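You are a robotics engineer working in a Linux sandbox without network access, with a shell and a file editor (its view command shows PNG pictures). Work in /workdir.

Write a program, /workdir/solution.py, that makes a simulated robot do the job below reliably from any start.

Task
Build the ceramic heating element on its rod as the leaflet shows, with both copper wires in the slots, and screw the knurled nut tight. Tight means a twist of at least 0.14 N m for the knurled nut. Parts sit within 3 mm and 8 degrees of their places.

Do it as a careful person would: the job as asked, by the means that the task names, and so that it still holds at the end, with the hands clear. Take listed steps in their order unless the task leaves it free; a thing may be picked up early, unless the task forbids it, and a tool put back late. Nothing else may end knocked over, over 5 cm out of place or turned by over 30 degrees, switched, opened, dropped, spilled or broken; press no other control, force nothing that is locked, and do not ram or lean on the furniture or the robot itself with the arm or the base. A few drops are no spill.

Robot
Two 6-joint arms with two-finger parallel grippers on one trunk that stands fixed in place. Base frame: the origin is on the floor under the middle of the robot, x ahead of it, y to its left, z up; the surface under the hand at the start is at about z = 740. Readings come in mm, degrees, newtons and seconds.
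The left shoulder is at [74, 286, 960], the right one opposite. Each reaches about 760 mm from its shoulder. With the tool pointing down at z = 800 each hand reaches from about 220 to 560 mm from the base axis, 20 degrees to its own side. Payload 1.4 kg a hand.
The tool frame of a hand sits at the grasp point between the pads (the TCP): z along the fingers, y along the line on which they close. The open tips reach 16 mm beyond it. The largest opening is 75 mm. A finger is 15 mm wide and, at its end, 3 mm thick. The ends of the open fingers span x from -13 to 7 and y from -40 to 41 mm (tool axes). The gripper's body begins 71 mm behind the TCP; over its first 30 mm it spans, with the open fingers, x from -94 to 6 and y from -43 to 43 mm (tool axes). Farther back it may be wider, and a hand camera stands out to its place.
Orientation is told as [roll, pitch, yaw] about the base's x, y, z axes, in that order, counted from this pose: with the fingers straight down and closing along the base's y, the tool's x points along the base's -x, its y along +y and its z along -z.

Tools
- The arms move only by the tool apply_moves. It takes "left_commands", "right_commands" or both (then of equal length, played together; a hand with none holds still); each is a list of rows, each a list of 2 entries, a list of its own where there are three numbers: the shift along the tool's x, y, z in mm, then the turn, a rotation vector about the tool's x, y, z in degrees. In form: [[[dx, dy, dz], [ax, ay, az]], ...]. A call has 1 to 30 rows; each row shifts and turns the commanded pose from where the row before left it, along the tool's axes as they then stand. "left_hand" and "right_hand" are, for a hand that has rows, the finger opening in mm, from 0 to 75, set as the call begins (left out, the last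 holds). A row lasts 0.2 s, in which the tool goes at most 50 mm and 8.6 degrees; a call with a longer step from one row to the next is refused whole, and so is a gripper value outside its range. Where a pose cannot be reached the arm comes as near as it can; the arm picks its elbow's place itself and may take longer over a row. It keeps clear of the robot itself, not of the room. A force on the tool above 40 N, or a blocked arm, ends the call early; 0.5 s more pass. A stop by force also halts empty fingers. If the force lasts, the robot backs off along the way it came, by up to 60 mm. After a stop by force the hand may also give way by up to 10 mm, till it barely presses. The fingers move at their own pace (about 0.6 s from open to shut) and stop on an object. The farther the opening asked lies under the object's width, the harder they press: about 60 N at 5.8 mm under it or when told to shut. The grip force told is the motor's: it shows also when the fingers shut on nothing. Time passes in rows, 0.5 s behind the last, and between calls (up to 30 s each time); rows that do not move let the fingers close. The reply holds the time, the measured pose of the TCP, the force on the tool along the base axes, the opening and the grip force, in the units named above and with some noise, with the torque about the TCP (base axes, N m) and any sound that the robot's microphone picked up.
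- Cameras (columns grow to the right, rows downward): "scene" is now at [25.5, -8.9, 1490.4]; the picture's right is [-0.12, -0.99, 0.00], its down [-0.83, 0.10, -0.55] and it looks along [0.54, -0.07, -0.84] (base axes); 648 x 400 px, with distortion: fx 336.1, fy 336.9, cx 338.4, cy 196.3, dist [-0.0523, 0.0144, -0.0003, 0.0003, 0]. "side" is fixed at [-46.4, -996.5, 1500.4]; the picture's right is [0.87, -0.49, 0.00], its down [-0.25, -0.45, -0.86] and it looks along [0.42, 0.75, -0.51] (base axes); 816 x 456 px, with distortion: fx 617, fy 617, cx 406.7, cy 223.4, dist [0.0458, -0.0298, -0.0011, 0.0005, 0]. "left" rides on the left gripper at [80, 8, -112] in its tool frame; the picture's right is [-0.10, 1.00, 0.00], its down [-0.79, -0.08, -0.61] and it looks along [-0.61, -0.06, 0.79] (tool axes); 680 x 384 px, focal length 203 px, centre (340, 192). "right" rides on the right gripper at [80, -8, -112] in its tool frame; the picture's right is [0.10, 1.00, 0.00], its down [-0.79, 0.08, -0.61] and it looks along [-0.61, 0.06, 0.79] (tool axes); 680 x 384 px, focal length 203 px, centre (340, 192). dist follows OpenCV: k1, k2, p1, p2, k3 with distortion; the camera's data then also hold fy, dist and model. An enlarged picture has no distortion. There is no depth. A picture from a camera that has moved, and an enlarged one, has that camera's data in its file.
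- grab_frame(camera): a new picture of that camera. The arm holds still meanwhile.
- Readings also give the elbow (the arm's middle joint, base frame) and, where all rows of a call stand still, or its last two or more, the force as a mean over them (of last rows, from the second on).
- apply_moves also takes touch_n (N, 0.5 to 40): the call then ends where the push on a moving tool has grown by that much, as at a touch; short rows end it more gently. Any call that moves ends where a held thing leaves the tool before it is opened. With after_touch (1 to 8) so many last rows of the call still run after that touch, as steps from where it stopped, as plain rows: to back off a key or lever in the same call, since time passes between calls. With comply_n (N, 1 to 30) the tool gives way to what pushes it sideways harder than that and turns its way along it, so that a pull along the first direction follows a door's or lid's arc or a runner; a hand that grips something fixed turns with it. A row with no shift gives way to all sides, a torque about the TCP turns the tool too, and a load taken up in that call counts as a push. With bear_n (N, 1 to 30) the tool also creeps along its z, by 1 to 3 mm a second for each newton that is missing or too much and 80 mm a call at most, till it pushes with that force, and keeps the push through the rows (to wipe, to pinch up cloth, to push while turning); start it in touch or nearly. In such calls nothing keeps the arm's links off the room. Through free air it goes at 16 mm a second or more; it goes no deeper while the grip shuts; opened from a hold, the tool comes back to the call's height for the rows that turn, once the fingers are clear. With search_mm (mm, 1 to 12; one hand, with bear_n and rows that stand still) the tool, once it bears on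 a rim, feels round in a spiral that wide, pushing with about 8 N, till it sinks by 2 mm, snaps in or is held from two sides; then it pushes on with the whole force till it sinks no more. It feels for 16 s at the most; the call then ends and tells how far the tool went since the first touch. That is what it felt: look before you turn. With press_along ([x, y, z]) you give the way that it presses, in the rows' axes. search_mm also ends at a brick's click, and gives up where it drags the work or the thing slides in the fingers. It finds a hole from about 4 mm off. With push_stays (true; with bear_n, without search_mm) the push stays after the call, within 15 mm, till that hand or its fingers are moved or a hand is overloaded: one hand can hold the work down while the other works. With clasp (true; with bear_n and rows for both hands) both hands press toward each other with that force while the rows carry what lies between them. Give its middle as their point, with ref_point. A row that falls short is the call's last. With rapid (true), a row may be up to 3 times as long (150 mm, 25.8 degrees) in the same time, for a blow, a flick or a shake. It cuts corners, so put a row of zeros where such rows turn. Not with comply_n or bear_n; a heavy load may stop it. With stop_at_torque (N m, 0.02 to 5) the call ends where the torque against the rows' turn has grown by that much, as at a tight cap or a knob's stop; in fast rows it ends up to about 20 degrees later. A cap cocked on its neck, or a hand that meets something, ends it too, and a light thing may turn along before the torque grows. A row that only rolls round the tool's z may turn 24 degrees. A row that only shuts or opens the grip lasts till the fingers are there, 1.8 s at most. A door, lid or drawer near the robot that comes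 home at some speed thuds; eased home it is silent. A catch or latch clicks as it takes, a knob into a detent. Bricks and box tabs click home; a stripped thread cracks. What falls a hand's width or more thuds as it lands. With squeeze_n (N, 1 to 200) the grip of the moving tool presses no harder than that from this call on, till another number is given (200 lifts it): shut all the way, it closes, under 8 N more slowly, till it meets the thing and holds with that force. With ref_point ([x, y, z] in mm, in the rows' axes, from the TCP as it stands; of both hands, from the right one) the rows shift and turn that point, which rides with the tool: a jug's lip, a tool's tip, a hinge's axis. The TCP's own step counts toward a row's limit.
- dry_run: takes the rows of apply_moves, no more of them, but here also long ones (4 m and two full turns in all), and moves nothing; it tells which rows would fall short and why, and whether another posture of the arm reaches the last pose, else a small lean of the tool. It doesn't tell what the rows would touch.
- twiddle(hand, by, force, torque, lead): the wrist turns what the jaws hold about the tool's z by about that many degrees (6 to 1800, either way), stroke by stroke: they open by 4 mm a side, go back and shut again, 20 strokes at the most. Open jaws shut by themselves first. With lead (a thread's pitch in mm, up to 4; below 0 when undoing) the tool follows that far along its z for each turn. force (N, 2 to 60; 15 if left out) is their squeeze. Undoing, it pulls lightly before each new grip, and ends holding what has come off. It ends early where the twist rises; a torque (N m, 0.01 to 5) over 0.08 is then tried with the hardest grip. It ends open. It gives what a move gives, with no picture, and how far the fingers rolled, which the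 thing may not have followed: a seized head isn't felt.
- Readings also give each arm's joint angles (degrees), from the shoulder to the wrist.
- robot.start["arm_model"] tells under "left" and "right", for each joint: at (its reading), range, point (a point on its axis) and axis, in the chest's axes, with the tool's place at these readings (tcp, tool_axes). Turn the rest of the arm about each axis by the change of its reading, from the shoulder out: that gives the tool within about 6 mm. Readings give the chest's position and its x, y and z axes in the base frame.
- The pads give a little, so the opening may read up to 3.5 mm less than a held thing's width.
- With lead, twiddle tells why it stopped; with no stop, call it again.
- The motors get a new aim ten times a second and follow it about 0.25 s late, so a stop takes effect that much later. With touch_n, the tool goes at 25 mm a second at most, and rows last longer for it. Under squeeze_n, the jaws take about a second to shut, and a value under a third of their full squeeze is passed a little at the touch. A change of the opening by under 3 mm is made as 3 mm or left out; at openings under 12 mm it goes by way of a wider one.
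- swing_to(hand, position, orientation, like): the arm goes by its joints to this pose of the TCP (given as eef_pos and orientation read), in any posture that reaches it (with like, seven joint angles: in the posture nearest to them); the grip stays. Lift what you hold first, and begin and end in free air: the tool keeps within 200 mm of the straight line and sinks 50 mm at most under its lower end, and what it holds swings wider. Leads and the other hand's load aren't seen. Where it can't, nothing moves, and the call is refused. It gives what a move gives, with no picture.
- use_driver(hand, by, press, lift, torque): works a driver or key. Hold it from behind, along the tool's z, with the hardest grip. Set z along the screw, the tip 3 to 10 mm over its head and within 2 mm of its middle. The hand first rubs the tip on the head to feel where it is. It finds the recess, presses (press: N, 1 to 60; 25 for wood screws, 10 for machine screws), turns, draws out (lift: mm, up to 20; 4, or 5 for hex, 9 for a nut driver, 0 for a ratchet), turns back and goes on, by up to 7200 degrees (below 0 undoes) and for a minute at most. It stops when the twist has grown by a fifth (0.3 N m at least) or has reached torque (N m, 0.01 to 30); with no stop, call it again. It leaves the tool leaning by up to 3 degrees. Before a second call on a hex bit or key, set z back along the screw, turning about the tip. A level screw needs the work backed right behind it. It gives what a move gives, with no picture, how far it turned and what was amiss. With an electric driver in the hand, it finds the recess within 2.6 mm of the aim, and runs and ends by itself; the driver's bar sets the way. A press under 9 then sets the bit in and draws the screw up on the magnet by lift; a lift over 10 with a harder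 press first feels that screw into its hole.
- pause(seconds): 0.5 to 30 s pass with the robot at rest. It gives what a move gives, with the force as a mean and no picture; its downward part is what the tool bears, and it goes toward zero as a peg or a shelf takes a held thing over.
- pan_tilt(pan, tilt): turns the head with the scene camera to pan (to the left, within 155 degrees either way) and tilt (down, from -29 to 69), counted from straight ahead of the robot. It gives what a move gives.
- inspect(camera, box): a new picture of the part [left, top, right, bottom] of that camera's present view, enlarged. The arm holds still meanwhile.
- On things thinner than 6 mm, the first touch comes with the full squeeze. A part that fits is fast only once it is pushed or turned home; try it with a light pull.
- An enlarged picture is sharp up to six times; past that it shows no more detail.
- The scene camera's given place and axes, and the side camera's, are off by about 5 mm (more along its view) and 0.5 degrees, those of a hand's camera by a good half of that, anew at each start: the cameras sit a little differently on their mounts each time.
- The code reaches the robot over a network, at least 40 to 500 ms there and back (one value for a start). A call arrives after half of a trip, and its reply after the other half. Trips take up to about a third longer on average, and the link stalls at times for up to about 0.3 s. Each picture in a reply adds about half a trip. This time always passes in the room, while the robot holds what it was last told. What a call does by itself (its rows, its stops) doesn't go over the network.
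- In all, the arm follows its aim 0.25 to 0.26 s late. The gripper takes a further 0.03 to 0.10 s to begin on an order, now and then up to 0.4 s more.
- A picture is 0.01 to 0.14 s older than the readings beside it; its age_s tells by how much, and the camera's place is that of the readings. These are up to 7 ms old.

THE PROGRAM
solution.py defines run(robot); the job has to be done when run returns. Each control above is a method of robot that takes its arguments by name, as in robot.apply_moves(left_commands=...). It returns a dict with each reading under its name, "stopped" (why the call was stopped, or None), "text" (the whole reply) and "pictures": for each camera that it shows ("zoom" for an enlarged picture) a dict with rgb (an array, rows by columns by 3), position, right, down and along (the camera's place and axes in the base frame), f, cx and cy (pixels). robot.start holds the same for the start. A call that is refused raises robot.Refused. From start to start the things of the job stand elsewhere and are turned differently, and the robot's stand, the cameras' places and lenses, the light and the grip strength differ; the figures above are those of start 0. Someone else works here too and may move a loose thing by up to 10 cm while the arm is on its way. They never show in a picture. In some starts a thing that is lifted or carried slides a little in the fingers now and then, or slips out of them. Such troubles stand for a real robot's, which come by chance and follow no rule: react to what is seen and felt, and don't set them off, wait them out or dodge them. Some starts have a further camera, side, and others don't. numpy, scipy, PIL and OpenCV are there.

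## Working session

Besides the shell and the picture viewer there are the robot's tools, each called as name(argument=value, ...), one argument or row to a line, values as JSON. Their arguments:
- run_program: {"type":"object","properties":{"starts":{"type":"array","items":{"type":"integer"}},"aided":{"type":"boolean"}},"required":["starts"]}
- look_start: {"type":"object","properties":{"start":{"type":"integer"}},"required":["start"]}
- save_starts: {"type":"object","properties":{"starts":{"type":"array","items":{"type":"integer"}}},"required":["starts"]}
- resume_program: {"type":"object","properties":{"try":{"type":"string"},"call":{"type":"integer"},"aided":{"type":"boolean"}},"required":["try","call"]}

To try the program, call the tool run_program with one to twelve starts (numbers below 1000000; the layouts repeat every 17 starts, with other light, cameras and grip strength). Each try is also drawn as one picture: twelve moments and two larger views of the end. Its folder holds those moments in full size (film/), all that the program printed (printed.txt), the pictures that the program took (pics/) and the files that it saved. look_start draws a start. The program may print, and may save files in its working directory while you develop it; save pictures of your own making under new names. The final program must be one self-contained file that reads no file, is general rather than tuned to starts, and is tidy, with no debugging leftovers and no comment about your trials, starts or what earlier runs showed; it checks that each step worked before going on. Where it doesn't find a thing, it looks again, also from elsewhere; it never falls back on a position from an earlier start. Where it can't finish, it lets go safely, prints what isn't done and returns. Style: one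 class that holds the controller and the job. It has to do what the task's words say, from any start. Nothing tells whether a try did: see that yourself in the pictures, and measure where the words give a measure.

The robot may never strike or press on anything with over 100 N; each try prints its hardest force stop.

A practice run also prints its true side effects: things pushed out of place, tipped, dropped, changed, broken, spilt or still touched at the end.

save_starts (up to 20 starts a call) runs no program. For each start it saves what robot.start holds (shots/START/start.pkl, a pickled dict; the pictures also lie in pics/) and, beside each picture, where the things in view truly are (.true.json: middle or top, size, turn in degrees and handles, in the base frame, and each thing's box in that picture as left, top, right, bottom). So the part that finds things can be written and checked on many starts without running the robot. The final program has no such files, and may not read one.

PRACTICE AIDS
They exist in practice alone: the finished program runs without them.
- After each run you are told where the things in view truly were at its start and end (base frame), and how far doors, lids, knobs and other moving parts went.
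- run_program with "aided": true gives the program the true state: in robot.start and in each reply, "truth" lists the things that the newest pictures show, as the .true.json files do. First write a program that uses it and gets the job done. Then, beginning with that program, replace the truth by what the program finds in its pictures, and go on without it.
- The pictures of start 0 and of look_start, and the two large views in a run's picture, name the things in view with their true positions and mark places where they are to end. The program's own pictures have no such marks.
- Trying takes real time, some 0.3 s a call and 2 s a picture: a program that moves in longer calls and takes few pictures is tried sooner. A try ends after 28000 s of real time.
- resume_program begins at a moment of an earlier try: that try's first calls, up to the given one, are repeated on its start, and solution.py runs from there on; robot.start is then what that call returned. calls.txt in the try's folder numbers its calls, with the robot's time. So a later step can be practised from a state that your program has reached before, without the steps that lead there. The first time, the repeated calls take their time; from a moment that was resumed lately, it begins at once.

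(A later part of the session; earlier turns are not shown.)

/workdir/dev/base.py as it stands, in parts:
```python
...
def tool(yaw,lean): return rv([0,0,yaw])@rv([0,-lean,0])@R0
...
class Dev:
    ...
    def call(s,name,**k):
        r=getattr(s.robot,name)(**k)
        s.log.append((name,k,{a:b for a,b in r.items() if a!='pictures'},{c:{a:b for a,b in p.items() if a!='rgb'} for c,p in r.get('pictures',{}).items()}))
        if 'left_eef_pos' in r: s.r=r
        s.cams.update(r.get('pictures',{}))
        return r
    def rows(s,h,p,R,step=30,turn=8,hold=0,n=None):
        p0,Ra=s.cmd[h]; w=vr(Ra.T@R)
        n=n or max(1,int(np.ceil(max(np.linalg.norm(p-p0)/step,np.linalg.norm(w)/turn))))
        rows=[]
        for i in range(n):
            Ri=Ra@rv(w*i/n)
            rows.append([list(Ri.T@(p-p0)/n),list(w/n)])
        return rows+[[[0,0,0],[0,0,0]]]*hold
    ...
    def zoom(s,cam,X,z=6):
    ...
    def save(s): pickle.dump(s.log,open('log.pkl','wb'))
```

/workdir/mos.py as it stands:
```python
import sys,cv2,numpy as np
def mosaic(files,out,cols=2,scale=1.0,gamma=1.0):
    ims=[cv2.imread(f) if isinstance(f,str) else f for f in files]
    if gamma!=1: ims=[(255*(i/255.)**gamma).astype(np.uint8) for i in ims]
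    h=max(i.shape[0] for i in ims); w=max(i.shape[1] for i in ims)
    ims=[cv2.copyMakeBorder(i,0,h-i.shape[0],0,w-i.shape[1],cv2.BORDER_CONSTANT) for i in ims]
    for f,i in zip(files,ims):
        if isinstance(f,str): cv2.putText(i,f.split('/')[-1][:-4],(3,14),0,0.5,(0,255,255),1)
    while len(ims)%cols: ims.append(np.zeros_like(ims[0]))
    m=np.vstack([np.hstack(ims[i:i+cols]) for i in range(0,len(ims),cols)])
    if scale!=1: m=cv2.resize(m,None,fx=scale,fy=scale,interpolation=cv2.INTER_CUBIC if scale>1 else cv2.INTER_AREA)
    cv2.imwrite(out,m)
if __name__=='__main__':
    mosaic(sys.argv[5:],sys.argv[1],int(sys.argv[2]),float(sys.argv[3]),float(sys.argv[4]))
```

run_program(
  starts=[5],
  aided=true,
)

```text
start 5: the program ran to its end; ended at 73 s after 70 calls; force stops 0; side effects: none; picture: runs/003_start5/film.png
truly, at the start (base frame, mm): cold spacer middle [567.0, -76.0, 763.0], turned 77.0 degrees; wound bobbin middle [467.0, 259.0, 766.0], turned 63.0 degrees; wound bobbin middle [535.0, 290.0, 754.0], turned 109.0 degrees; wound bobbin middle [620.0, 64.0, 766.0], turned 128.0 degrees; end disc middle [550.0, -210.0, 767.0], turned -90.0 degrees; thick washer middle [460.0, -110.0, 763.0], turned -90.0 degrees; knurled nut middle [505.0, -90.0, 759.0], turned 41.0 degrees; blue t-shirt middle [472.0, -448.0, 784.0], its own corners (two of the hem, then the upper outer ends) [[378.0, -456.0, 743.0], [482.0, -429.0, 742.0], [391.0, -576.0, 752.0], [403.0, -388.0, 741.0]], the middle of its top edge [582.0, -479.0, 744.0], 12% lying open; folded blue t-shirt middle [381.0, -802.0, 769.0], turned -89.0 degrees; folded blue t-shirt middle [387.0, -798.0, 749.0], turned -91.0 degrees
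truly, at the end (base frame, mm): cold spacer middle [567.0, -76.0, 763.0], turned 77.0 degrees; wound bobbin middle [467.0, 259.0, 766.0], turned 63.0 degrees; wound bobbin middle [535.0, 290.0, 754.0], turned 109.0 degrees; wound bobbin middle [620.0, 64.0, 766.0], turned 128.0 degrees; end disc middle [550.0, -210.0, 767.0], turned -90.0 degrees; thick washer middle [460.0, -110.0, 763.0], turned -90.0 degrees; knurled nut middle [505.0, -90.0, 759.0], turned 41.0 degrees; element head middle [520.0, 0.0, 833.0], turned -90.0 degrees; element kit board middle [520.0, 0.0, 754.0], turned -90.0 degrees; dry element leaflet middle [780.0, 106.0, 873.0], turned -85.0 degrees
] None
59  t 64.8 cmd [ 470. -100.  950.] err [-0.7  1.3 -1.8] rot [-0.35  0.61  0.  ] F [0.2, 0.0, 0.1] M [-0.02, 0.02, -0.04] gap 20.0 0.0 q [25.6, 19.4, 0.0, 92.9, 33.5, 87.6, -3.6] None
61  t 67.2 cmd [ 470. -100.  950.] err [-0.7  1.3 -1.8] rot [-0.35  0.61  0.  ] F [0.7, -0.1, 0.6] M [-0.04, 0.02, -0.02] gap 0.0 39.8 q [25.6, 19.4, 0.0, 92.9, 33.5, 87.6, -3.6] None
64  t 69.9 cmd [520.   0. 935.] err [-0.5 -1.3  5.4] rot [ 0.37 -0.48  0.16] F [-2.3, -2.1, -1.0] M [-0.02, 0.02, 0.01] gap 40.0 0.1 q [33.3, 40.6, 0.0, 62.9, 41.0, 91.7, 2.6] None
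{'stopped': None, 'text': 'right hand would fall short: row 1 (row 1: the arm is stretched; short by 52.0 mm and 0.0 degrees; no clear posture reaches the last pose from here; it does with the tool turned by [15.0, -26.0, 0.0] degrees about the base axes)', 'right hand would fall short': 'row 1 (row 1: the arm is stretched; short by 52.0 mm and 0.0 degrees; no clear posture reaches the last pose from here; it does with the tool turned by [15.0, -26.0, 0.0] degrees about the base axes)', 'truth': [{'name': 'cold spacer', 'centre': [567.0, -76.0, 763.0], 'size': [35.0, 35.0, 22.0], 'yaw': 77.0, 'tilt': 0, 'foot_top_z': [752.0, 774.0]}, {'name': 'wound bobbin', 'centre': [467.0, 259.0, 766.0], 'size': [35.0, 35.0, 28.0], 'yaw': 63.0, 'tilt': 0, 'foot_top_z': [752.0, 780.0]}, {'name': 'wound bobbin', 'centre': [535.0, 290.0, 754.0], 'size': [35.0, 35.0, 28.0], 'yaw': 109.0, 'tilt': 0, 'foot_top_z': [740.0, 768.0]}, {'name': 'wound bobbin', 'centre': [620.0, 64.0, 766.0], 'size': [35.0, 35.0, 28.0], 'yaw': 128.0, 'tilt': 0, 'foot_top_z': [752.0, 780.0]}, {'name': 'end disc', 'centre': [550.0, -210.0, 767.0], 'size': [35.0, 35.0, 12.0], 'yaw': -90.0, 'tilt': 0, 'foot_top_z': [761.0, 773.0]}, {'name': 'thick washer', 'centre': [460.0, -110.0, 763.0], 'size': [20.0, 20.0, 4.0], 'yaw': -90.0, 'tilt': 0, 'foot_top_z': [761.0, 765.0]}, {'name': 'knurled nut', 'centre': [505.0, -90.0, 759.0], 'size': [24.0, 24.0, 14.0], 'yaw': 41.0, 'tilt': 0, 'foot_top_z': [752.0, 766.0]}, {'name': 'element head', 'centre': [520.0, 0.0, 833.0], 'size': [48.0, 48.0, 162.0], 'yaw': -90.0, 'tilt': 0, 'foot_top_z': [752.0, 914.0]}, {'name': 'element kit board', 'centre': [520.0, 0.0, 754.0], 'size': [540.0, 260.0, 28.0], 'yaw': -90.0, 'tilt': 0, 'foot_top_z': [740.0, 768.0]}, {'name': 'dry element leaflet',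 'centre': [780.0, 106.0, 873.0], 'size': [420.0, 193.0, 265.0], 'yaw': -85.0, 'tilt': 0, 'foot_top_z': [740.0, 1005.0]}], 'pictures': {}}
```

```bash
cd /workdir && ls runs/003_start5 runs/003_start5/pics | head -70 | tr '\n' ' '; cat runs/003_start5/printed.txt | cut -c1-200 | head -75
```

```text
runs/003_start5: calls.txt film film.png log.pkl pics printed.txt solution.py  runs/003_start5/pics: 000_left.json 000_left.png 000_right.json 000_right.png 000_scene.json 000_scene.png 000_side.json 000_side.png 064_right.json 064_right.png 065_zoom.json 065_zoom.png 066_zoom.json 066_zoom.png 067_zoom.json 067_zoom.png 069_zoom.json 069_zoom.png 072_zoom.json 072_zoom.png 074_zoom.json 074_zoom.png 075_zoom.json 075_zoom.png 078_right.json 078_right.png 079_zoom.json 079_zoom.png 080_zoom.json 080_zoom.png 081_zoom.json 081_zoom.png 082_zoom.json 082_zoom.png 1  t 3.1 cmd [ 400. -150.  980.] err [-0.5 -2.9  2.4] rot [ 0.34 -0.38 -0.2 ] F [-1.3, -2.3, -0.8] M [0.05, -0.03, 0.0] gap 75.1 0.1 q [24.0, 32.8, 0.0, 61.7, 85.1, 89.9, -5.8] None
t: 3.1
left_eef_pos: [267.5, 455.1, 1008.8]
left_orientation: [0.9, 0.0, 0.1]
left_force: [0.2, 0.0, 0.6]
left_moment: [-0.01, 0.03, -0.02]
left_finger_gap: 75.1
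left_finger_force: 0.1
left_joint angles: [-31.2, 5.0, 0.0, 92.9, 81.8, 90.8, -31.1]
left_elbow: [96.8, 322.0, 1223.0]
right_eef_pos: [399.5, -152.9, 982.4]
right_orientation: [0.1, -0.5, 29.8]
right_force: [-1.3, -2.3, -0.8]
right_moment: [0.05, -0.03, 0.0]
right_finger_gap: 75.1
right_finger_force: 0.1
right_joint angles: [24.0, 32.8, 0.0, 61.7, 85.1, 89.9, -5.8]
right_elbow: [209.2, -234.2, 1182.2]
right joints allow a turn about the tool's z of: [130.0, -110.0]
chest position: [-0.1, -0.1, 960.0]
chest axes: [[1.0, 0.0, 0.0], [0.0, 1.0, 0.0], [0.0, 0.0, 1.0]]
head pan, tilt: [6.3, 53.3]
dict_keys(['stopped', 'text', 't', 'left_eef_pos', 'left_orientation', 'left_force', 'left_moment', 'left_finger_gap', 'left_finger_force', 'left_joint angles', 'left_elbow', 'right_eef_pos', 'right_o
2  t 5.0 cmd [ 470. -100.  950.] err [ 2.4 -4.5 -5. ] rot [-0.93  0.62 -0.44] F [3.1, 0.1, 0.8] M [-0.05, 0.02, -0.01] gap 75.1 0.1 q [25.0, 19.8, 0.0, 92.9, 33.3, 87.8, -4.1] None
3 still t 6.0 cmd [ 470. -100.  950.] err [ 3.  -4.4 -5.1] rot [-0.88  0.53 -0.44] F [1.2, -0.1, 0.0] M [-0.02, 0.0, -0.03] gap 75.1 0.0 q [25.0, 19.9, 0.0, 92.9, 33.2, 87.8, -4.1] None
4 pause t 8.8 cmd [ 470. -100.  950.] err [ 3.  -4.4 -5.1] rot [-0.88  0.53 -0.44] F [1.7, 0.7, 0.5] M [-0.06, 0.0, 0.01] gap 75.1 0.1 q [25.0, 19.9, 0.0, 92.9, 33.2, 87.8, -4.1] None
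5 ax0 1 t 9.9 cmd [ 471. -100.  950.] err [ 2.  -4.4 -5.1] rot [-0.88  0.53 -0.44] F [1.8, 0.6, 0.4] M [-0.04, -0.01, -0.01] gap 75.1 0.0 q [25.0, 19.9, 0.0, 92.9, 33.2, 87.8, -4.1] None
6 ax0 1 t 10.9 cmd [ 472. -100.  950.] err [ 1.1 -4.4 -5.2] rot [-0.88  0.53 -0.44] F [0.9, 0.4, -0.9] M [-0.03, -0.03, 0.0] gap 75.1 0.0 q [24.9, 19.9, 0.0, 92.9, 33.2, 87.8, -4.1] None
7 ax0 1 t 11.9 cmd [ 473. -100.  950.] err [ 0.1 -4.4 -5.2] rot [-0.88  0.53 -0.44] F [-0.4, -0.5, 0.5] M [0.01, -0.01, -0.01] gap 75.1 0.0 q [24.9, 19.9, 0.0, 92.9, 33.2, 87.8, -4.1] None
8 ax0 1 t 13.0 cmd [ 474. -100.  950.] err [-1.  -4.2 -5.3] rot [-0.88  0.53 -0.34] F [0.5, -0.5, -0.2] M [0.0, -0.07, -0.03] gap 75.1 0.1 q [25.0, 19.9, 0.0, 92.9, 33.2, 87.8, -4.1] None
9 ax0 1 t 14.0 cmd [ 475. -100.  950.] err [-2.  -4.1 -5.3] rot [-0.81  0.57 -0.28] F [-0.3, -0.8, -0.8] M [0.0, 0.0, 0.02] gap 75.1 0.0 q [25.0, 19.9, 0.0, 92.9, 33.1, 87.7, -4.1] None
10 ax0 1 t 15.1 cmd [ 476. -100.  950.] err [-2.3 -3.9 -4.4] rot [-0.76  0.49 -0.28] F [-1.3, -0.4, 0.2] M [-0.01, 0.03, -0.01] gap 75.1 0.1 q [24.9, 19.9, 0.0, 92.8, 33.1, 87.7, -4.1] None
11 ax0 1 t 16.1 cmd [ 477. -100.  950.] err [-1.6 -3.1 -1.8] rot [-0.58  0.01 -0.34] F [-0.2, -0.8, -1.0] M [0.01, -0.03, -0.02] gap 75.1 0.0 q [24.9, 19.9, 0.0, 92.3, 33.2, 87.7, -4.2] None
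12 ax0 1 t 17.1 cmd [ 478. -100.  950.] err [-2.1 -2.9 -1. ] rot [-0.46 -0.03 -0.29] F [-1.2, -0.8, -0.4] M [-0.03, -0.03, -0.01] gap 75.1 0.0 q [24.9, 19.9, 0.0, 92.2, 33.1, 87.7, -4.2] None
13 ax0 -1 t 18.1 cmd [ 477. -100.  950.] err [-1.1 -2.8 -0.9] rot [-0.46 -0.03 -0.29] F [-0.9, -0.6, 0.2] M [0.0, -0.03, 0.02] gap 75.1 0.1 q [24.9, 19.9, 0.0, 92.2, 33.2, 87.7, -4.2] None
14 ax0 -1 t 19.2 cmd [ 476. -100.  950.] err [-0.2 -2.6 -0.9] rot [-0.46 -0.03 -0.29] F [0.5, 0.2, -0.6] M [-0.04, 0.0, -0.02] gap 75.1 0.2 q [24.9, 19.9, 0.0, 92.2, 33.2, 87.7, -4.1] None
15 ax0 -1 t 20.2 cmd [ 475. -100.  950.] err [ 0.7 -2.5 -0.8] rot [-0.46 -0.03 -0.29] F [1.6, 0.8, 0.5] M [-0.02, -0.02, 0.03] gap 75.1 0.1 q [25.0, 19.9, 0.0, 92.2, 33.2, 87.7, -4.1] None
16 ax0 -1 t 21.2 cmd [ 474. -100.  950.] err [ 1.7 -2.4 -0.8] rot [-0.46 -0.03 -0.29] F [1.7, 0.1, -0.1] M [-0.03, 0.01, -0.01] gap 75.1 0.1 q [25.0, 19.9, 0.0, 92.2, 33.1, 87.7, -4.1] None
17 ax0 -1 t 22.4 cmd [ 473. -100.  950.] err [ 2.4 -2.4 -1. ] rot [-0.46 -0.03 -0.29] F [-0.2, 0.4, -0.5] M [-0.02, -0.01, 0.01] gap 75.1 0.0 q [25.0, 19.9, 0.0, 92.3, 33.2, 87.7, -4.1] None
18 ax0 -1 t 23.4 cmd [ 472. -100.  950.] err [ 1.8 -2.8 -3.3] rot [-0.66  0.31 -0.28] F [-0.9, -0.3, 0.0] M [-0.02, -0.03, 0.0] gap 75.1 0.1 q [25.0, 19.9, 0.0, 92.6, 33.2, 87.7, -4.1] None
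19 ax0 -1 t 24.4 cmd [ 471. -100.  950.] err [ 2.8 -2.8 -3.2] rot [-0.66  0.31 -0.28] F [0.7, 0.0, -0.1] M [-0.03, -0.01, 0.0] gap 75.1 0.0 q [25.0, 19.9, 0.0, 92.6, 33.2, 87.7, -4.1] None
20 ax0 -1 t 25.4 cmd [ 470. -100.  950.] err [ 3.  -2.1 -2.8] rot [-0.66  0.31 -0.18] F [1.9, 0.7, 1.1] M [0.0, 0.0, 0.0] gap 75.1 0.0 q [25.1, 19.7, 0.0, 92.8, 33.2, 87.7, -4.1] None
21 ax1 1 t 26.5 cmd [470. -99. 950.] err [ 2.5 -3.1 -2.7] rot [-0.66  0.31 -0.18] F [0.9, -0.4, 0.0] M [0.0, -0.02, 0.01] gap 75.1 0.1 q [25.2, 19.6, 0.0, 92.8, 33.2, 87.7, -4.1] None
22 ax1 1 t 27.5 cmd [470. -98. 950.] err [ 1.9 -2.8 -2.8] rot [-0.59  0.35 -0.03] F [0.8, 0.3, 0.3] M [0.0, -0.06, 0.03] gap 75.1 0.0 q [25.4, 19.6, 0.0, 92.8, 33.2, 87.7, -4.0] None
23 ax1 1 t 28.5 cmd [470. -97. 950.] err [ 1.4 -2.9 -2.8] rot [-0.59  0.35 -0.03] F [0.9, 0.4, 0.4] M [-0.01, -0.01, 0.04] gap 75.1 0.0 q [25.5, 19.6, 0.0, 92.8, 33.2, 87.7, -3.9] None
24 ax1 1 t 29.6 cmd [470. -96. 950.] err [ 0.4 -2.  -2.7] rot [-0.51  0.4   0.03] F [1.8, 0.4, 1.0] M [0.02, 0.02, 0.0] gap 75.1 0.1 q [25.7, 19.6, 0.0, 92.8, 33.2, 87.7, -3.7] None
25 ax1 1 t 30.6 cmd [470. -95. 950.] err [ 0.1 -2.5 -2.8] rot [-0.44  0.44  0.09] F [0.1, 0.6, 0.6] M [0.0, -0.01, -0.04] gap 75.1 0.0 q [25.8, 19.6, 0.0, 92.8, 33.2, 87.7, -3.7] None
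26 ax1 1 t 31.6 cmd [470. -94. 950.] err [ 0.  -3.  -2.7] rot [-0.44  0.44  0.09] F [0.7, 0.5, -0.9] M [-0.01, 0.05, 0.0] gap 75.1 0.1 q [25.9, 19.7, 0.0, 92.8, 33.2, 87.8, -3.6] None
27 ax1 1 t 32.6 cmd [470. -93. 950.] err [-1.  -2.8 -2.8] rot [-0.37  0.48  0.14] F [0.2, -0.7, -0.2] M [-0.02, 0.02, 0.01] gap 75.1 0.2 q [26.1, 19.6, 0.0, 92.8, 33.2, 87.8, -3.5] None
28 ax1 1 t 33.6 cmd [470. -92. 950.] err [-1.1 -2.9 -2.9] rot [-0.37  0.48  0.24] F [-0.6, -0.7, 0.5] M [0.0, -0.01, 0.01] gap 75.1 0.0 q [26.2, 19.7, 0.0, 92.8, 33.2, 87.8, -3.4] None
29 ax1 -1 t 34.6 cmd [470. -93. 950.] err [-1.3 -1.5 -2.8] rot [-0.37  0.48  0.24] F [0.8, -0.4, 0.2] M [-0.02, -0.02, 0.0] gap 75.1 0.0 q [26.2, 19.7, 0.0, 92.8, 33.2, 87.8, -3.4] None
30 ax1 -1 t 35.6 cmd [470. -94. 950.] err [-1.2 -0.7 -2.8] rot [-0.37  0.48  0.24] F [0.7, 0.2, -0.3] M [-0.02, -0.04, 0.03] gap 75.1 0.1 q [26.2, 19.7, 0.0, 92.8, 33.2, 87.8, -3.4] None
31 ax1 -1 t 36.6 cmd [470. -95. 950.] err [-1.  -0.1 -2.7] rot [-0.37  0.48  0.14] F [1.2, 0.9, -0.6] M [0.0, 0.01, 0.0] gap 75.1 0.1 q [26.1, 19.6, 0.0, 92.8, 33.2, 87.7, -3.4] None
32 ax1 -1 t 37.7 cmd [470. -96. 950.] err [-0.8  0.6 -2.8] rot [-0.37  0.48  0.14] F [-0.1, -0.6, 0.0] M [0.02, 0.0, 0.01] gap 75.1 0.1 q [26.1, 19.6, 0.0, 92.8, 33.2, 87.7, -3.4] None
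33 ax1 -1 t 38.7 cmd [470. -97. 950.] err [-0.6  0.9 -2.4] rot [-0.32  0.39  0.04] F [1.1, 0.1, 0.2] M [-0.02, 0.04, 0.03] gap 75.1 0.0 q [26.0, 19.6, 0.0, 92.8, 33.2, 87.7, -3.4] None
34 ax1 -1 t 39.7 cmd [470. -98. 950.] err [-0.1  1.4 -2.6] rot [-0.3   0.52  0.  ] F [0.7, 0.4, 0.7] M [-0.02, -0.04, 0.02] gap 75.1 0.0 q [25.9, 19.6, 0.0, 92.8, 33.2, 87.7, -3.4] None
35 ax1 -1 t 40.8 cmd [470. -99. 950.] err [-0.1  2.3 -2.5] rot [-0.3   0.52  0.  ] F [0.7, 1.0, 0.4] M [0.0, 0.01, 0.01] gap 75.1 0.0 q [25.9, 19.6, 0.0, 92.9, 33.2, 87.7, -3.4] None
36 ax1 -1 t 41.9 cmd [ 470. -100.  950.] err [ 0.   2.3 -2.9] rot [-0.37  0.48 -0.06] F [1.0, 0.5, 0.4] M [-0.03, -0.02, -0.03] gap 75.1 0.0 q [25.8, 19.6, 0.0, 92.9, 33.2, 87.7, -3.5] None
37 ax2 1 t 43.0 cmd [ 470. -100.  951.] err [ 0.   2.3 -3.9] rot [-0.37  0.48 -0.06] F [0.6, 0.8, 0.2] M [0.02, 0.04, 0.0] gap 75.1 0.0 q [25.8, 19.6, 0.0, 92.9, 33.2, 87.7, -3.5] None
38 ax2 1 t 44.0 cmd [ 470. -100.  952.] err [ 0.   2.3 -4.9] rot [-0.37  0.48 -0.06] F [0.3, 1.0, -1.2] M [-0.01, 0.03, -0.02] gap 75.1 0.1 q [25.8, 19.6, 0.0, 92.9, 33.2, 87.7, -3.5] None
39 ax2 1 t 45.0 cmd [ 470. -100.  953.] err [ 0.   2.3 -5.8] rot [-0.37  0.48 -0.06] F [-0.4, 1.0, -0.5] M [0.02, 0.0, 0.02] gap 75.1 0.0 q [25.8, 19.6, 0.0, 92.9, 33.2, 87.7, -3.5] None
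40 ax2 1 t 46.0 cmd [ 470. -100.  954.] err [-0.2  2.2 -6.9] rot [-0.42  0.57 -0.06] F [0.4, 0.6, -0.6] M [0.01, 0.01, -0.02] gap 75.1 0.0 q [25.8, 19.6, 0.0, 92.9, 33.2, 87.7, -3.5] None
41 ax2 1 t 47.1 cmd [ 470. -100.  955.] err [-0.7  1.8 -7.7] rot [-0.42  0.57 -0.06] F [0.6, 0.2, -0.1] M [0.03, -0.02, -0.01] gap 75.1 0.1 q [25.7, 19.6, 0.0, 92.9, 33.4, 87.7, -3.5] None
42 ax2 1 t 48.1 cmd [ 470. -100.  956.] err [-1.5  1.7 -7.8] rot [-0.47  0.65 -0.06] F [-0.4, 0.2, -0.4] M [0.03, -0.01, -0.02] gap 75.1 0.0 q [25.7, 19.4, 0.0, 92.9, 33.6, 87.7, -3.5] None
43 ax2 1 t 49.1 cmd [ 470. -100.  957.] err [-1.9  1.4 -9. ] rot [-0.57  0.82 -0.06] F [0.3, 0.4, -0.7] M [-0.02, -0.02, 0.0] gap 75.1 0.0 q [25.8, 19.4, 0.0, 92.8, 33.8, 87.7, -3.5] None
44 ax2 1 t 50.1 cmd [ 470. -100.  958.] err [-1.9  1.2 -9. ] rot [-0.5   0.87  0.  ] F [1.0, 0.4, -0.6] M [0.05, 0.01, 0.0] gap 75.1 0.1 q [25.7, 19.4, 0.0, 92.6, 34.1, 87.7, -3.5] None
45 ax2 -1 t 51.3 cmd [ 470. -100.  957.] err [-1.9  1.2 -8.1] rot [-0.5   0.87  0.  ] F [0.7, 0.6, -0.1] M [-0.02, 0.03, 0.04] gap 75.1 0.0 q [25.8, 19.4, 0.0, 92.6, 34.1, 87.7, -3.5] None
46 ax2 -1 t 52.3 cmd [ 470. -100.  956.] err [-1.7  0.5 -7.1] rot [-0.57  0.82 -0.06] F [0.0, -0.8, -0.2] M [0.02, 0.0, 0.02] gap 75.1 0.0 q [25.7, 19.4, 0.0, 92.6, 34.1, 87.7, -3.6] None
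47 ax2 -1 t 53.3 cmd [ 470. -100.  955.] err [-1.7  0.5 -6.1] rot [-0.57  0.82 -0.06] F [0.8, 0.6, 0.0] M [-0.01, 0.02, -0.04] gap 75.1 0.1 q [25.7, 19.4, 0.0, 92.6, 34.1, 87.7, -3.6] None
48 ax2 -1 t 54.3 cmd [ 470. -100.  954.] err [-1.8  0.7 -5.2] rot [-0.57  0.82 -0.06] F [-0.1, -0.2, 0.2] M [-0.01, 0.02, 0.0] gap 75.1 0.0 q [25.7, 19.4, 0.0, 92.6, 34.1, 87.7, -3.6] None
49 ax2 -1 t 55.5 cmd [ 470. -100.  953.] err [-1.7  0.6 -4.2] rot [-0.57  0.82 -0.06] F [-0.6, 0.3, 0.3] M [0.02, 0.02, -0.02] gap 75.1 0.0 q [25.7, 19.4, 0.0, 92.6, 34.1, 87.7, -3.6] None
50 ax2 -1 t 56.5 cmd [ 470. -100.  952.] err [-1.3  0.8 -3.2] rot [-0.52  0.74 -0.06] F [0.7, -0.3, 0.8] M [0.0, 0.03, -0.01] gap 75.1 0.1 q [25.7, 19.4, 0.0, 92.7, 33.9, 87.7, -3.6] None
51 ax2 -1 t 57.5 cmd [ 470. -100.  951.] err [-0.9  1.1 -2.7] rot [-0.47  0.65 -0.06] F [0.0, 0.3, 0.3] M [-0.03, 0.01, -0.01] gap 75.1 0.1 q [25.7, 19.4, 0.0, 92.7, 33.7, 87.7, -3.6] None
52 ax2 -1 t 58.5 cmd [ 470. -100.  950.] err [-0.7  1.2 -1.8] rot [-0.42  0.57 -0.06] F [1.6, 0.0, 0.9] M [-0.04, 0.03, 0.01] gap 75.1 0.2 q [25.7, 19.4, 0.0, 92.9, 33.5, 87.7, -3.6] None
57  t 62.5 cmd [ 470. -100.  950.] err [-0.6  1.2 -1.8] rot [-0.42  0.57 -0.06] F [0.2, 0.0, -0.1] M [-0.01, 0.01, -0.02] gap 34.9 0.0 q [25.6, 19.4, 0.0, 92.9, 33.5, 87.6, -3.6] None
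```

```bash
cd /workdir && python3 mos.py /tmp/a.png 3 0.8 0.7 runs/003_start5/pics/0{64,65,66,67,69,72,74,75,78,79,80,81,82}_*.png
```

```text
(no output)
```

View /tmp/a.png

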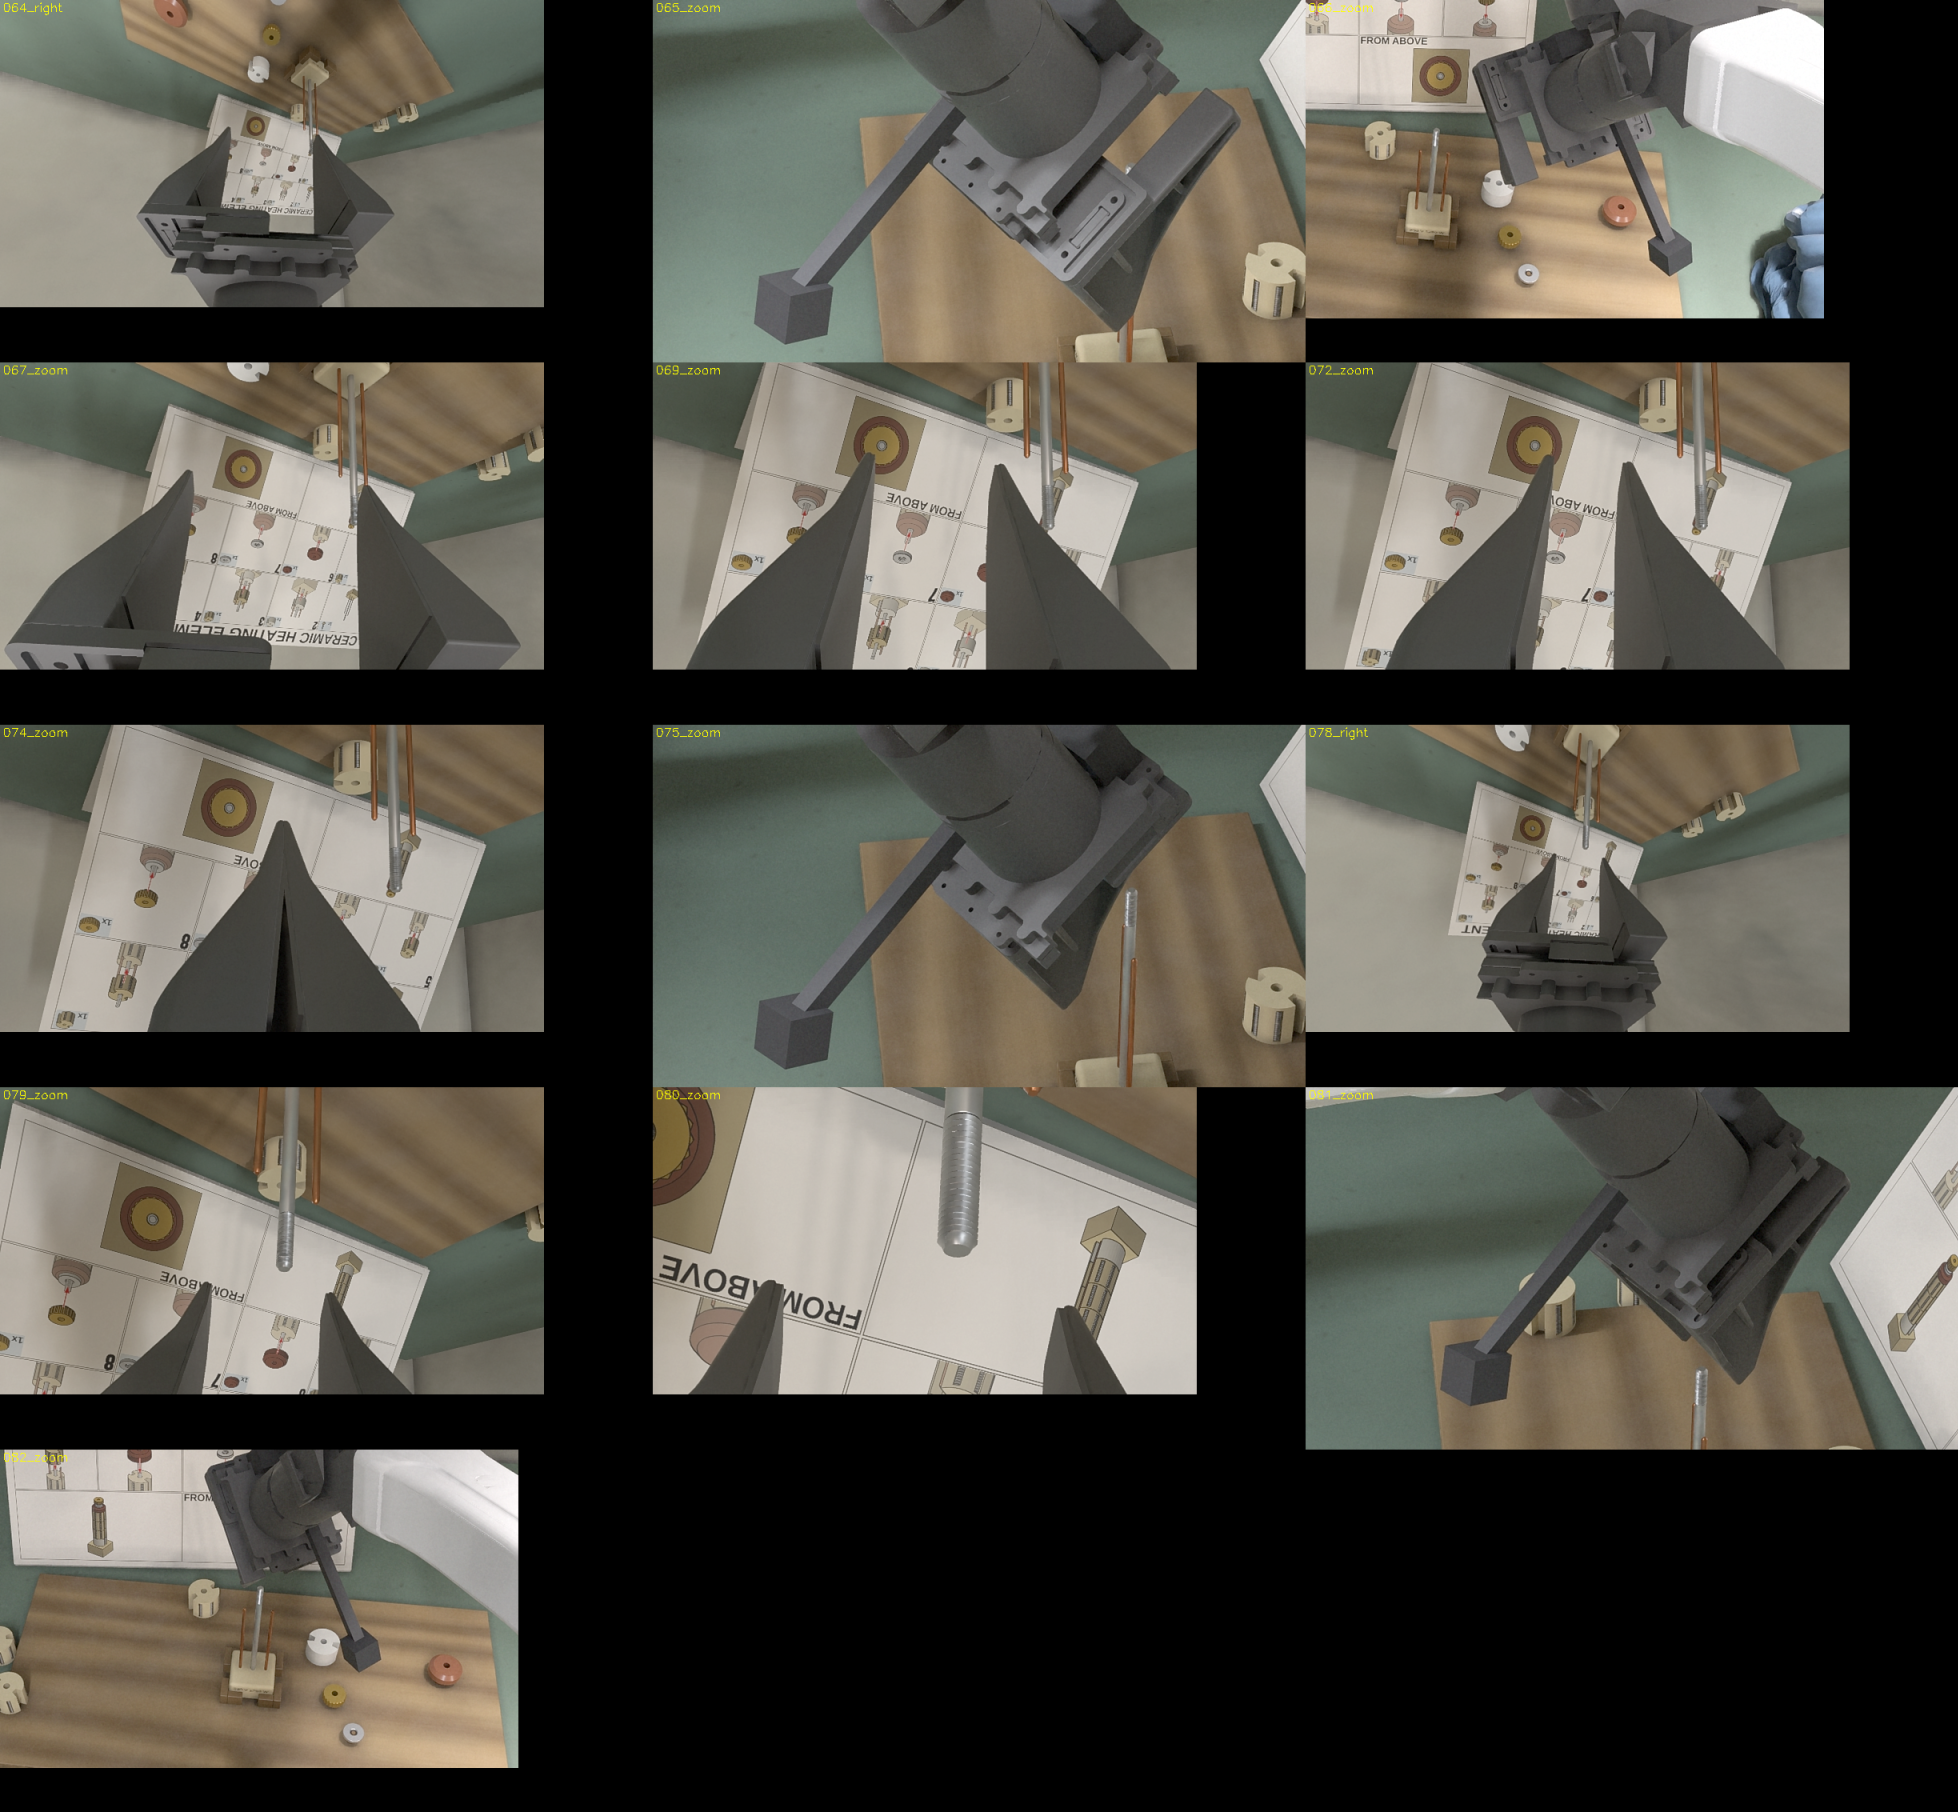

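```bash
cd /workdir && cat > dev/e2.py <<'EOF'
def run(robot):
    d=Dev(robot)
    L=d.rows('left',np.array([230,470,1000.]),tool(0,0),n=16); R=d.rows('right',np.array([230,-470,1000.]),tool(0,0),n=16)
    d.call('apply_moves',left_commands=L,right_commands=R)
    d.call('pan_tilt',pan=0,tilt=55)
    d.call('grab_frame',camera='scene')
    T=d.r['truth']
    r=d.call('grab_frame',camera='scene') if not any(t['name']=='element head' for t in T) else None
    T=d.log[-1][2]['truth']
    hd=[t for t in T if t['name']=='element head'][0]
    f=d.cams['scene']['f']
    d.zoom('scene',[520,hd['centre'][1],770],680/f)
    for t in T:
        if t['name'] in('cold spacer','wound bobbin','end disc','thick washer','knurled nut','element head'):
            d.zoom('scene',t['centre'],6); d.log[-1][2]['target']=t
    d.save()
EOF
cat dev/base.py dev/e2.py > solution.py
```

```text
(no output)
```

run_program(
  starts=[0,9,10,11,13,16],
  aided=true,
)

```text
start 0: the program crashed; ended at 6 s after 4 calls; force stops 0; side effects: none; picture: runs/004_start0/film.png
truly, at the start (base frame, mm): cold spacer middle [382.0, 55.0, 760.0], turned 141.0 degrees; wound bobbin middle [493.0, 160.0, 766.0], turned -31.0 degrees; wound bobbin middle [571.0, -28.0, 766.0], turned 73.0 degrees; wound bobbin middle [686.0, -137.0, 757.0], turned -87.0 degrees; end disc middle [550.0, -310.0, 767.0], turned -90.0 degrees; thick washer middle [460.0, -210.0, 763.0], turned -90.0 degrees; knurled nut middle [396.0, -57.0, 759.0], turned -78.0 degrees; element head middle [520.0, -100.0, 833.0], turned -90.0 degrees; element kit board middle [520.0, -100.0, 754.0], turned -90.0 degrees; blue t-shirt middle [472.0, -548.0, 784.0], its own corners (two of the hem, then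 the upper outer ends) [[378.0, -556.0, 743.0], [482.0, -529.0, 742.0], [391.0, -676.0, 752.0], [403.0, -488.0, 741.0]], the middle of its top edge [582.0, -579.0, 744.0], 12% lying open
truly, at the end (base frame, mm): cold spacer middle [382.0, 55.0, 760.0], turned 141.0 degrees; wound bobbin middle [493.0, 160.0, 766.0], turned -31.0 degrees; wound bobbin middle [571.0, -28.0, 766.0], turned 73.0 degrees; wound bobbin middle [686.0, -137.0, 757.0], turned -87.0 degrees; end disc middle [550.0, -310.0, 767.0], turned -90.0 degrees; thick washer middle [460.0, -210.0, 763.0], turned -90.0 degrees; knurled nut middle [396.0, -57.0, 759.0], turned -78.0 degrees; blue t-shirt middle [472.0, -548.0, 784.0], its own corners (two of the hem, then the upper outer ends) [[378.0, -556.0, 743.0], [482.0, -529.0, 742.0], [391.0, -676.0, 752.0], [403.0, -488.0, 741.0]], the middle of its top edge [582.0, -579.0, 744.0], 12% lying open
Traceback (most recent call last):
  File "solution.py", line 71, in run
    hd=[t for t in T if t['name']=='element head'][0]
       ~~~~~~~~~~~~~~~~~~~~~~~~~~~~~~~~~~~~~~~~~~~^^^
IndexError: list index out of range

start 9: the program crashed; ended at 5 s after 4 calls; force stops 0; side effects: none; picture: runs/004_start9/film.png
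truly, at the start (base frame, mm): cold spacer middle [415.0, 204.0, 763.0], turned 168.0 degrees; wound bobbin middle [639.0, 39.0, 766.0], turned 137.0 degrees; wound bobbin middle [401.0, 139.0, 766.0], turned 95.0 degrees; wound bobbin middle [622.0, -62.0, 766.0], turned 75.0 degrees; end disc middle [550.0, -160.0, 767.0], turned -90.0 degrees; thick washer middle [460.0, -60.0, 763.0], turned -90.0 degrees; knurled nut middle [466.0, -231.0, 749.0], turned -84.0 degrees; blue t-shirt middle [472.0, -398.0, 784.0], its own corners (two of the hem, then the upper outer ends) [[378.0, -406.0, 743.0], [482.0, -379.0, 742.0], [391.0, -526.0, 752.0], [403.0, -338.0, 741.0]], the middle of its top edge [582.0, -429.0, 744.0], 12% lying open; element head middle [520.0, 50.0, 833.0], turned -90.0 degrees; element kit board middle [520.0, 50.0, 754.0], turned -90.0 degrees; folded blue t-shirt middle [381.0, -752.0, 769.0], turned -89.0 degrees; folded blue t-shirt middle [387.0, -748.0, 749.0], turned -91.0 degrees
truly, at the end (base frame, mm): cold spacer middle [415.0, 204.0, 763.0], turned 168.0 degrees; wound bobbin middle [639.0, 39.0, 766.0], turned 137.0 degrees; wound bobbin middle [401.0, 139.0, 766.0], turned 95.0 degrees; wound bobbin middle [622.0, -62.0, 766.0], turned 75.0 degrees; end disc middle [550.0, -160.0, 767.0], turned -90.0 degrees; thick washer middle [460.0, -60.0, 763.0], turned -90.0 degrees; knurled nut middle [466.0, -231.0, 749.0], turned -84.0 degrees; blue t-shirt middle [472.0, -398.0, 784.0], its own corners (two of the hem, then the upper outer ends) [[378.0, -406.0, 743.0], [482.0, -379.0, 742.0], [391.0, -526.0, 752.0], [403.0, -338.0, 741.0]], the middle of its top edge [582.0, -429.0, 744.0], 12% lying open; folded blue t-shirt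 middle [381.0, -752.0, 769.0], turned -89.0 degrees; folded blue t-shirt middle [387.0, -748.0, 749.0], turned -91.0 degrees
Traceback (most recent call last):
  File "solution.py", line 71, in run
    hd=[t for t in T if t['name']=='element head'][0]
       ~~~~~~~~~~~~~~~~~~~~~~~~~~~~~~~~~~~~~~~~~~~^^^
IndexError: list index out of range

start 10: the program crashed; ended at 5 s after 4 calls; force stops 0; side effects: none; picture: runs/004_start10/film.png
truly, at the start (base frame, mm): cold spacer middle [493.0, 83.0, 763.0], turned -6.0 degrees; wound bobbin middle [515.0, 283.0, 761.0], turned 55.0 degrees; wound bobbin middle [485.0, 183.0, 766.0], turned 21.0 degrees; wound bobbin middle [619.0, 214.0, 766.0], turned -43.0 degrees; end disc middle [550.0, -210.0, 767.0], turned -90.0 degrees; thick washer middle [460.0, -110.0, 763.0], turned -90.0 degrees; knurled nut middle [436.0, 20.0, 759.0], turned 94.0 degrees; element head middle [520.0, 0.0, 833.0], turned -90.0 degrees; element kit board middle [520.0, 0.0, 754.0], turned -90.0 degrees; blue t-shirt middle [472.0, -448.0, 784.0], its own corners (two of the hem, then the upper outer ends) [[378.0, -456.0, 743.0], [482.0, -429.0, 742.0], [391.0, -576.0, 752.0], [403.0, -388.0, 741.0]], the middle of its top edge [582.0, -479.0, 744.0], 12% lying open
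truly, at the end (base frame, mm): cold spacer middle [493.0, 83.0, 763.0], turned -6.0 degrees; wound bobbin middle [515.0, 283.0, 761.0], turned 55.0 degrees; wound bobbin middle [485.0, 183.0, 766.0], turned 21.0 degrees; wound bobbin middle [619.0, 214.0, 766.0], turned -43.0 degrees; end disc middle [550.0, -210.0, 767.0], turned -90.0 degrees; thick washer middle [460.0, -110.0, 763.0], turned -90.0 degrees; knurled nut middle [436.0, 20.0, 759.0], turned 94.0 degrees; blue t-shirt middle [472.0, -448.0, 784.0], its own corners (two of the hem, then the upper outer ends) [[378.0, -456.0, 743.0], [482.0, -429.0, 742.0], [391.0, -576.0, 752.0], [403.0, -388.0, 741.0]], the middle of its top edge [582.0, -479.0, 744.0], 12% lying open; folded blue t-shirt middle [381.0, -802.0, 769.0], turned -89.0 degrees; folded blue t-shirt middle [387.0, -798.0, 749.0], turned -91.0 degrees
Traceback (most recent call last):
  File "solution.py", line 71, in run
    hd=[t for t in T if t['name']=='element head'][0]
       ~~~~~~~~~~~~~~~~~~~~~~~~~~~~~~~~~~~~~~~~~~~^^^
IndexError: list index out of range

start 11: the program crashed; ended at 5 s after 4 calls; force stops 0; side effects: none; picture: runs/004_start11/film.png
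truly, at the start (base frame, mm): cold spacer middle [567.0, -207.0, 763.0], turned -16.0 degrees; wound bobbin middle [453.0, 157.0, 766.0], turned 130.0 degrees; wound bobbin middle [376.0, 120.0, 761.0], turned -122.0 degrees; wound bobbin middle [634.0, 117.0, 766.0], turned 152.0 degrees; end disc middle [550.0, -260.0, 767.0], turned -90.0 degrees; thick washer middle [460.0, -160.0, 763.0], turned -90.0 degrees; knurled nut middle [391.0, -80.0, 759.0], turned -35.0 degrees; blue t-shirt middle [472.0, -498.0, 784.0], its own corners (two of the hem, then the upper outer ends) [[378.0, -506.0, 743.0], [482.0, -479.0, 742.0], [391.0, -626.0, 752.0], [403.0, -438.0, 741.0]], the middle of its top edge [582.0, -529.0, 744.0], 12% lying open; element head middle [520.0, -50.0, 833.0], turned -90.0 degrees; element kit board middle [520.0, -50.0, 754.0], turned -90.0 degrees
truly, at the end (base frame, mm): cold spacer middle [567.0, -207.0, 763.0], turned -16.0 degrees; wound bobbin middle [453.0, 157.0, 766.0], turned 130.0 degrees; wound bobbin middle [376.0, 120.0, 761.0], turned -122.0 degrees; wound bobbin middle [634.0, 117.0, 766.0], turned 152.0 degrees; end disc middle [550.0, -260.0, 767.0], turned -90.0 degrees; thick washer middle [460.0, -160.0, 763.0], turned -90.0 degrees; knurled nut middle [391.0, -80.0, 759.0], turned -35.0 degrees; blue t-shirt middle [472.0, -498.0, 784.0], its own corners (two of the hem, then the upper outer ends) [[378.0, -506.0, 743.0], [482.0, -479.0, 742.0], [391.0, -626.0, 752.0], [403.0, -438.0, 741.0]], the middle of its top edge [582.0, -529.0, 744.0], 12% lying open
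Traceback (most recent call last):
  File "solution.py", line 71, in run
    hd=[t for t in T if t['name']=='element head'][0]
       ~~~~~~~~~~~~~~~~~~~~~~~~~~~~~~~~~~~~~~~~~~~^^^
IndexError: list index out of range

start 13: the program crashed; ended at 7 s after 4 calls; force stops 0; side effects: none; picture: runs/004_start13/film.png
truly, at the start (base frame, mm): cold spacer middle [539.0, 53.0, 763.0], turned 151.0 degrees; wound bobbin middle [508.0, 248.0, 754.0], turned -55.0 degrees; wound bobbin middle [415.0, 189.0, 766.0], turned -143.0 degrees; wound bobbin middle [639.0, -60.0, 766.0], turned 45.0 degrees; end disc middle [550.0, -260.0, 767.0], turned -90.0 degrees; thick washer middle [460.0, -160.0, 763.0], turned -90.0 degrees; knurled nut middle [505.0, -177.0, 759.0], turned 180.0 degrees; blue t-shirt middle [472.0, -498.0, 784.0], its own corners (two of the hem, then the upper outer ends) [[378.0, -506.0, 743.0], [482.0, -479.0, 742.0], [391.0, -626.0, 752.0], [403.0, -438.0, 741.0]], the middle of its top edge [582.0, -529.0, 744.0], 12% lying open; element head middle [520.0, -50.0, 833.0], turned -90.0 degrees; element kit board middle [520.0, -50.0, 754.0], turned -90.0 degrees
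truly, at the end (base frame, mm): cold spacer middle [539.0, 53.0, 763.0], turned 151.0 degrees; wound bobbin middle [508.0, 248.0, 754.0], turned -55.0 degrees; wound bobbin middle [415.0, 189.0, 766.0], turned -143.0 degrees; wound bobbin middle [639.0, -60.0, 766.0], turned 45.0 degrees; end disc middle [550.0, -260.0, 767.0], turned -90.0 degrees; thick washer middle [460.0, -160.0, 763.0], turned -90.0 degrees; knurled nut middle [505.0, -177.0, 759.0], turned 180.0 degrees; blue t-shirt middle [472.0, -498.0, 784.0], its own corners (two of the hem, then the upper outer ends) [[378.0, -506.0, 743.0], [482.0, -479.0, 742.0], [391.0, -626.0, 752.0], [403.0, -438.0, 741.0]], the middle of its top edge [582.0, -529.0, 744.0], 12% lying open
Traceback (most recent call last):
  File "solution.py", line 71, in run
    hd=[t for t in T if t['name']=='element head'][0]
       ~~~~~~~~~~~~~~~~~~~~~~~~~~~~~~~~~~~~~~~~~~~^^^
IndexError: list index out of range

start 16: the program crashed; ended at 6 s after 4 calls; force stops 0; side effects: none; picture: runs/004_start16/film.png
truly, at the start (base frame, mm): cold spacer middle [659.0, 27.0, 759.0], turned -62.0 degrees; wound bobbin middle [554.0, 206.0, 766.0], turned -111.0 degrees; wound bobbin middle [399.0, 154.0, 766.0], turned 72.0 degrees; wound bobbin middle [468.0, 249.0, 754.0], turned -129.0 degrees; end disc middle [550.0, -260.0, 767.0], turned -90.0 degrees; thick washer middle [460.0, -160.0, 763.0], turned -90.0 degrees; knurled nut middle [496.0, -330.0, 752.0], turned -4.0 degrees; blue t-shirt middle [472.0, -498.0, 784.0], its own corners (two of the hem, then the upper outer ends) [[378.0, -506.0, 743.0], [482.0, -479.0, 742.0], [391.0, -626.0, 752.0], [403.0, -438.0, 741.0]], the middle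 of its top edge [582.0, -529.0, 744.0], 12% lying open; folded blue t-shirt middle [381.0, -852.0, 769.0], turned -89.0 degrees; folded blue t-shirt middle [387.0, -848.0, 749.0], turned -91.0 degrees
truly, at the end (base frame, mm): cold spacer middle [659.0, 27.0, 759.0], turned -62.0 degrees; wound bobbin middle [554.0, 206.0, 766.0], turned -111.0 degrees; wound bobbin middle [399.0, 154.0, 766.0], turned 72.0 degrees; wound bobbin middle [468.0, 249.0, 754.0], turned -129.0 degrees; end disc middle [550.0, -260.0, 767.0], turned -90.0 degrees; thick washer middle [460.0, -160.0, 763.0], turned -90.0 degrees; knurled nut middle [496.0, -330.0, 752.0], turned -4.0 degrees; blue t-shirt middle [472.0, -498.0, 784.0], its own corners (two of the hem, then the upper outer ends) [[378.0, -506.0, 743.0], [482.0, -479.0, 742.0], [391.0, -626.0, 752.0], [403.0, -438.0, 741.0]], the middle of its top edge [582.0, -529.0, 744.0], 12% lying open
Traceback (most recent call last):
  File "solution.py", line 71, in run
    hd=[t for t in T if t['name']=='element head'][0]
       ~~~~~~~~~~~~~~~~~~~~~~~~~~~~~~~~~~~~~~~~~~~^^^
IndexError: list index out of range
```

```bash
cd /workdir; ls runs; ls runs/*start0/pics
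```

```text
002_start5
003_start5
004_start0
004_start10
004_start11
004_start13
004_start16
004_start9
000_left.json
000_left.png
000_right.json
000_right.png
000_scene.json
000_scene.png
000_side.json
000_side.png
004_scene.json
004_scene.png
005_scene.json
005_scene.png
```

```bash
cd /workdir && cat > dev/e2.py <<'EOF'
def run(robot):
    d=Dev(robot)
    L=d.rows('left',np.array([230,470,1000.]),tool(0,0),n=16); R=d.rows('right',np.array([230,-470,1000.]),tool(0,0),n=16)
    d.call('apply_moves',left_commands=L,right_commands=R)
    d.call('pan_tilt',pan=0,tilt=55)
    T=d.call('grab_frame',camera='scene')['truth']
    y=[t for t in T if t['name']=='thick washer'][0]['centre'][1]+110
    T=[t for t in T if t['name']!='element head']+[dict(name='element head',centre=[520,y,833],yaw=-90,tilt=0)]
    f=d.cams['scene']['f']
    d.zoom('scene',[520,y,770],680/f)
    for t in T:
        if t['name'] in('cold spacer','wound bobbin','end disc','thick washer','knurled nut','element head'):
            d.zoom('scene',t['centre'],6); d.log[-1][2]['target']=t
    d.save()
EOF
cat dev/base.py dev/e2.py > solution.py; rm -rf runs/004*
```

```text
(no output)
```

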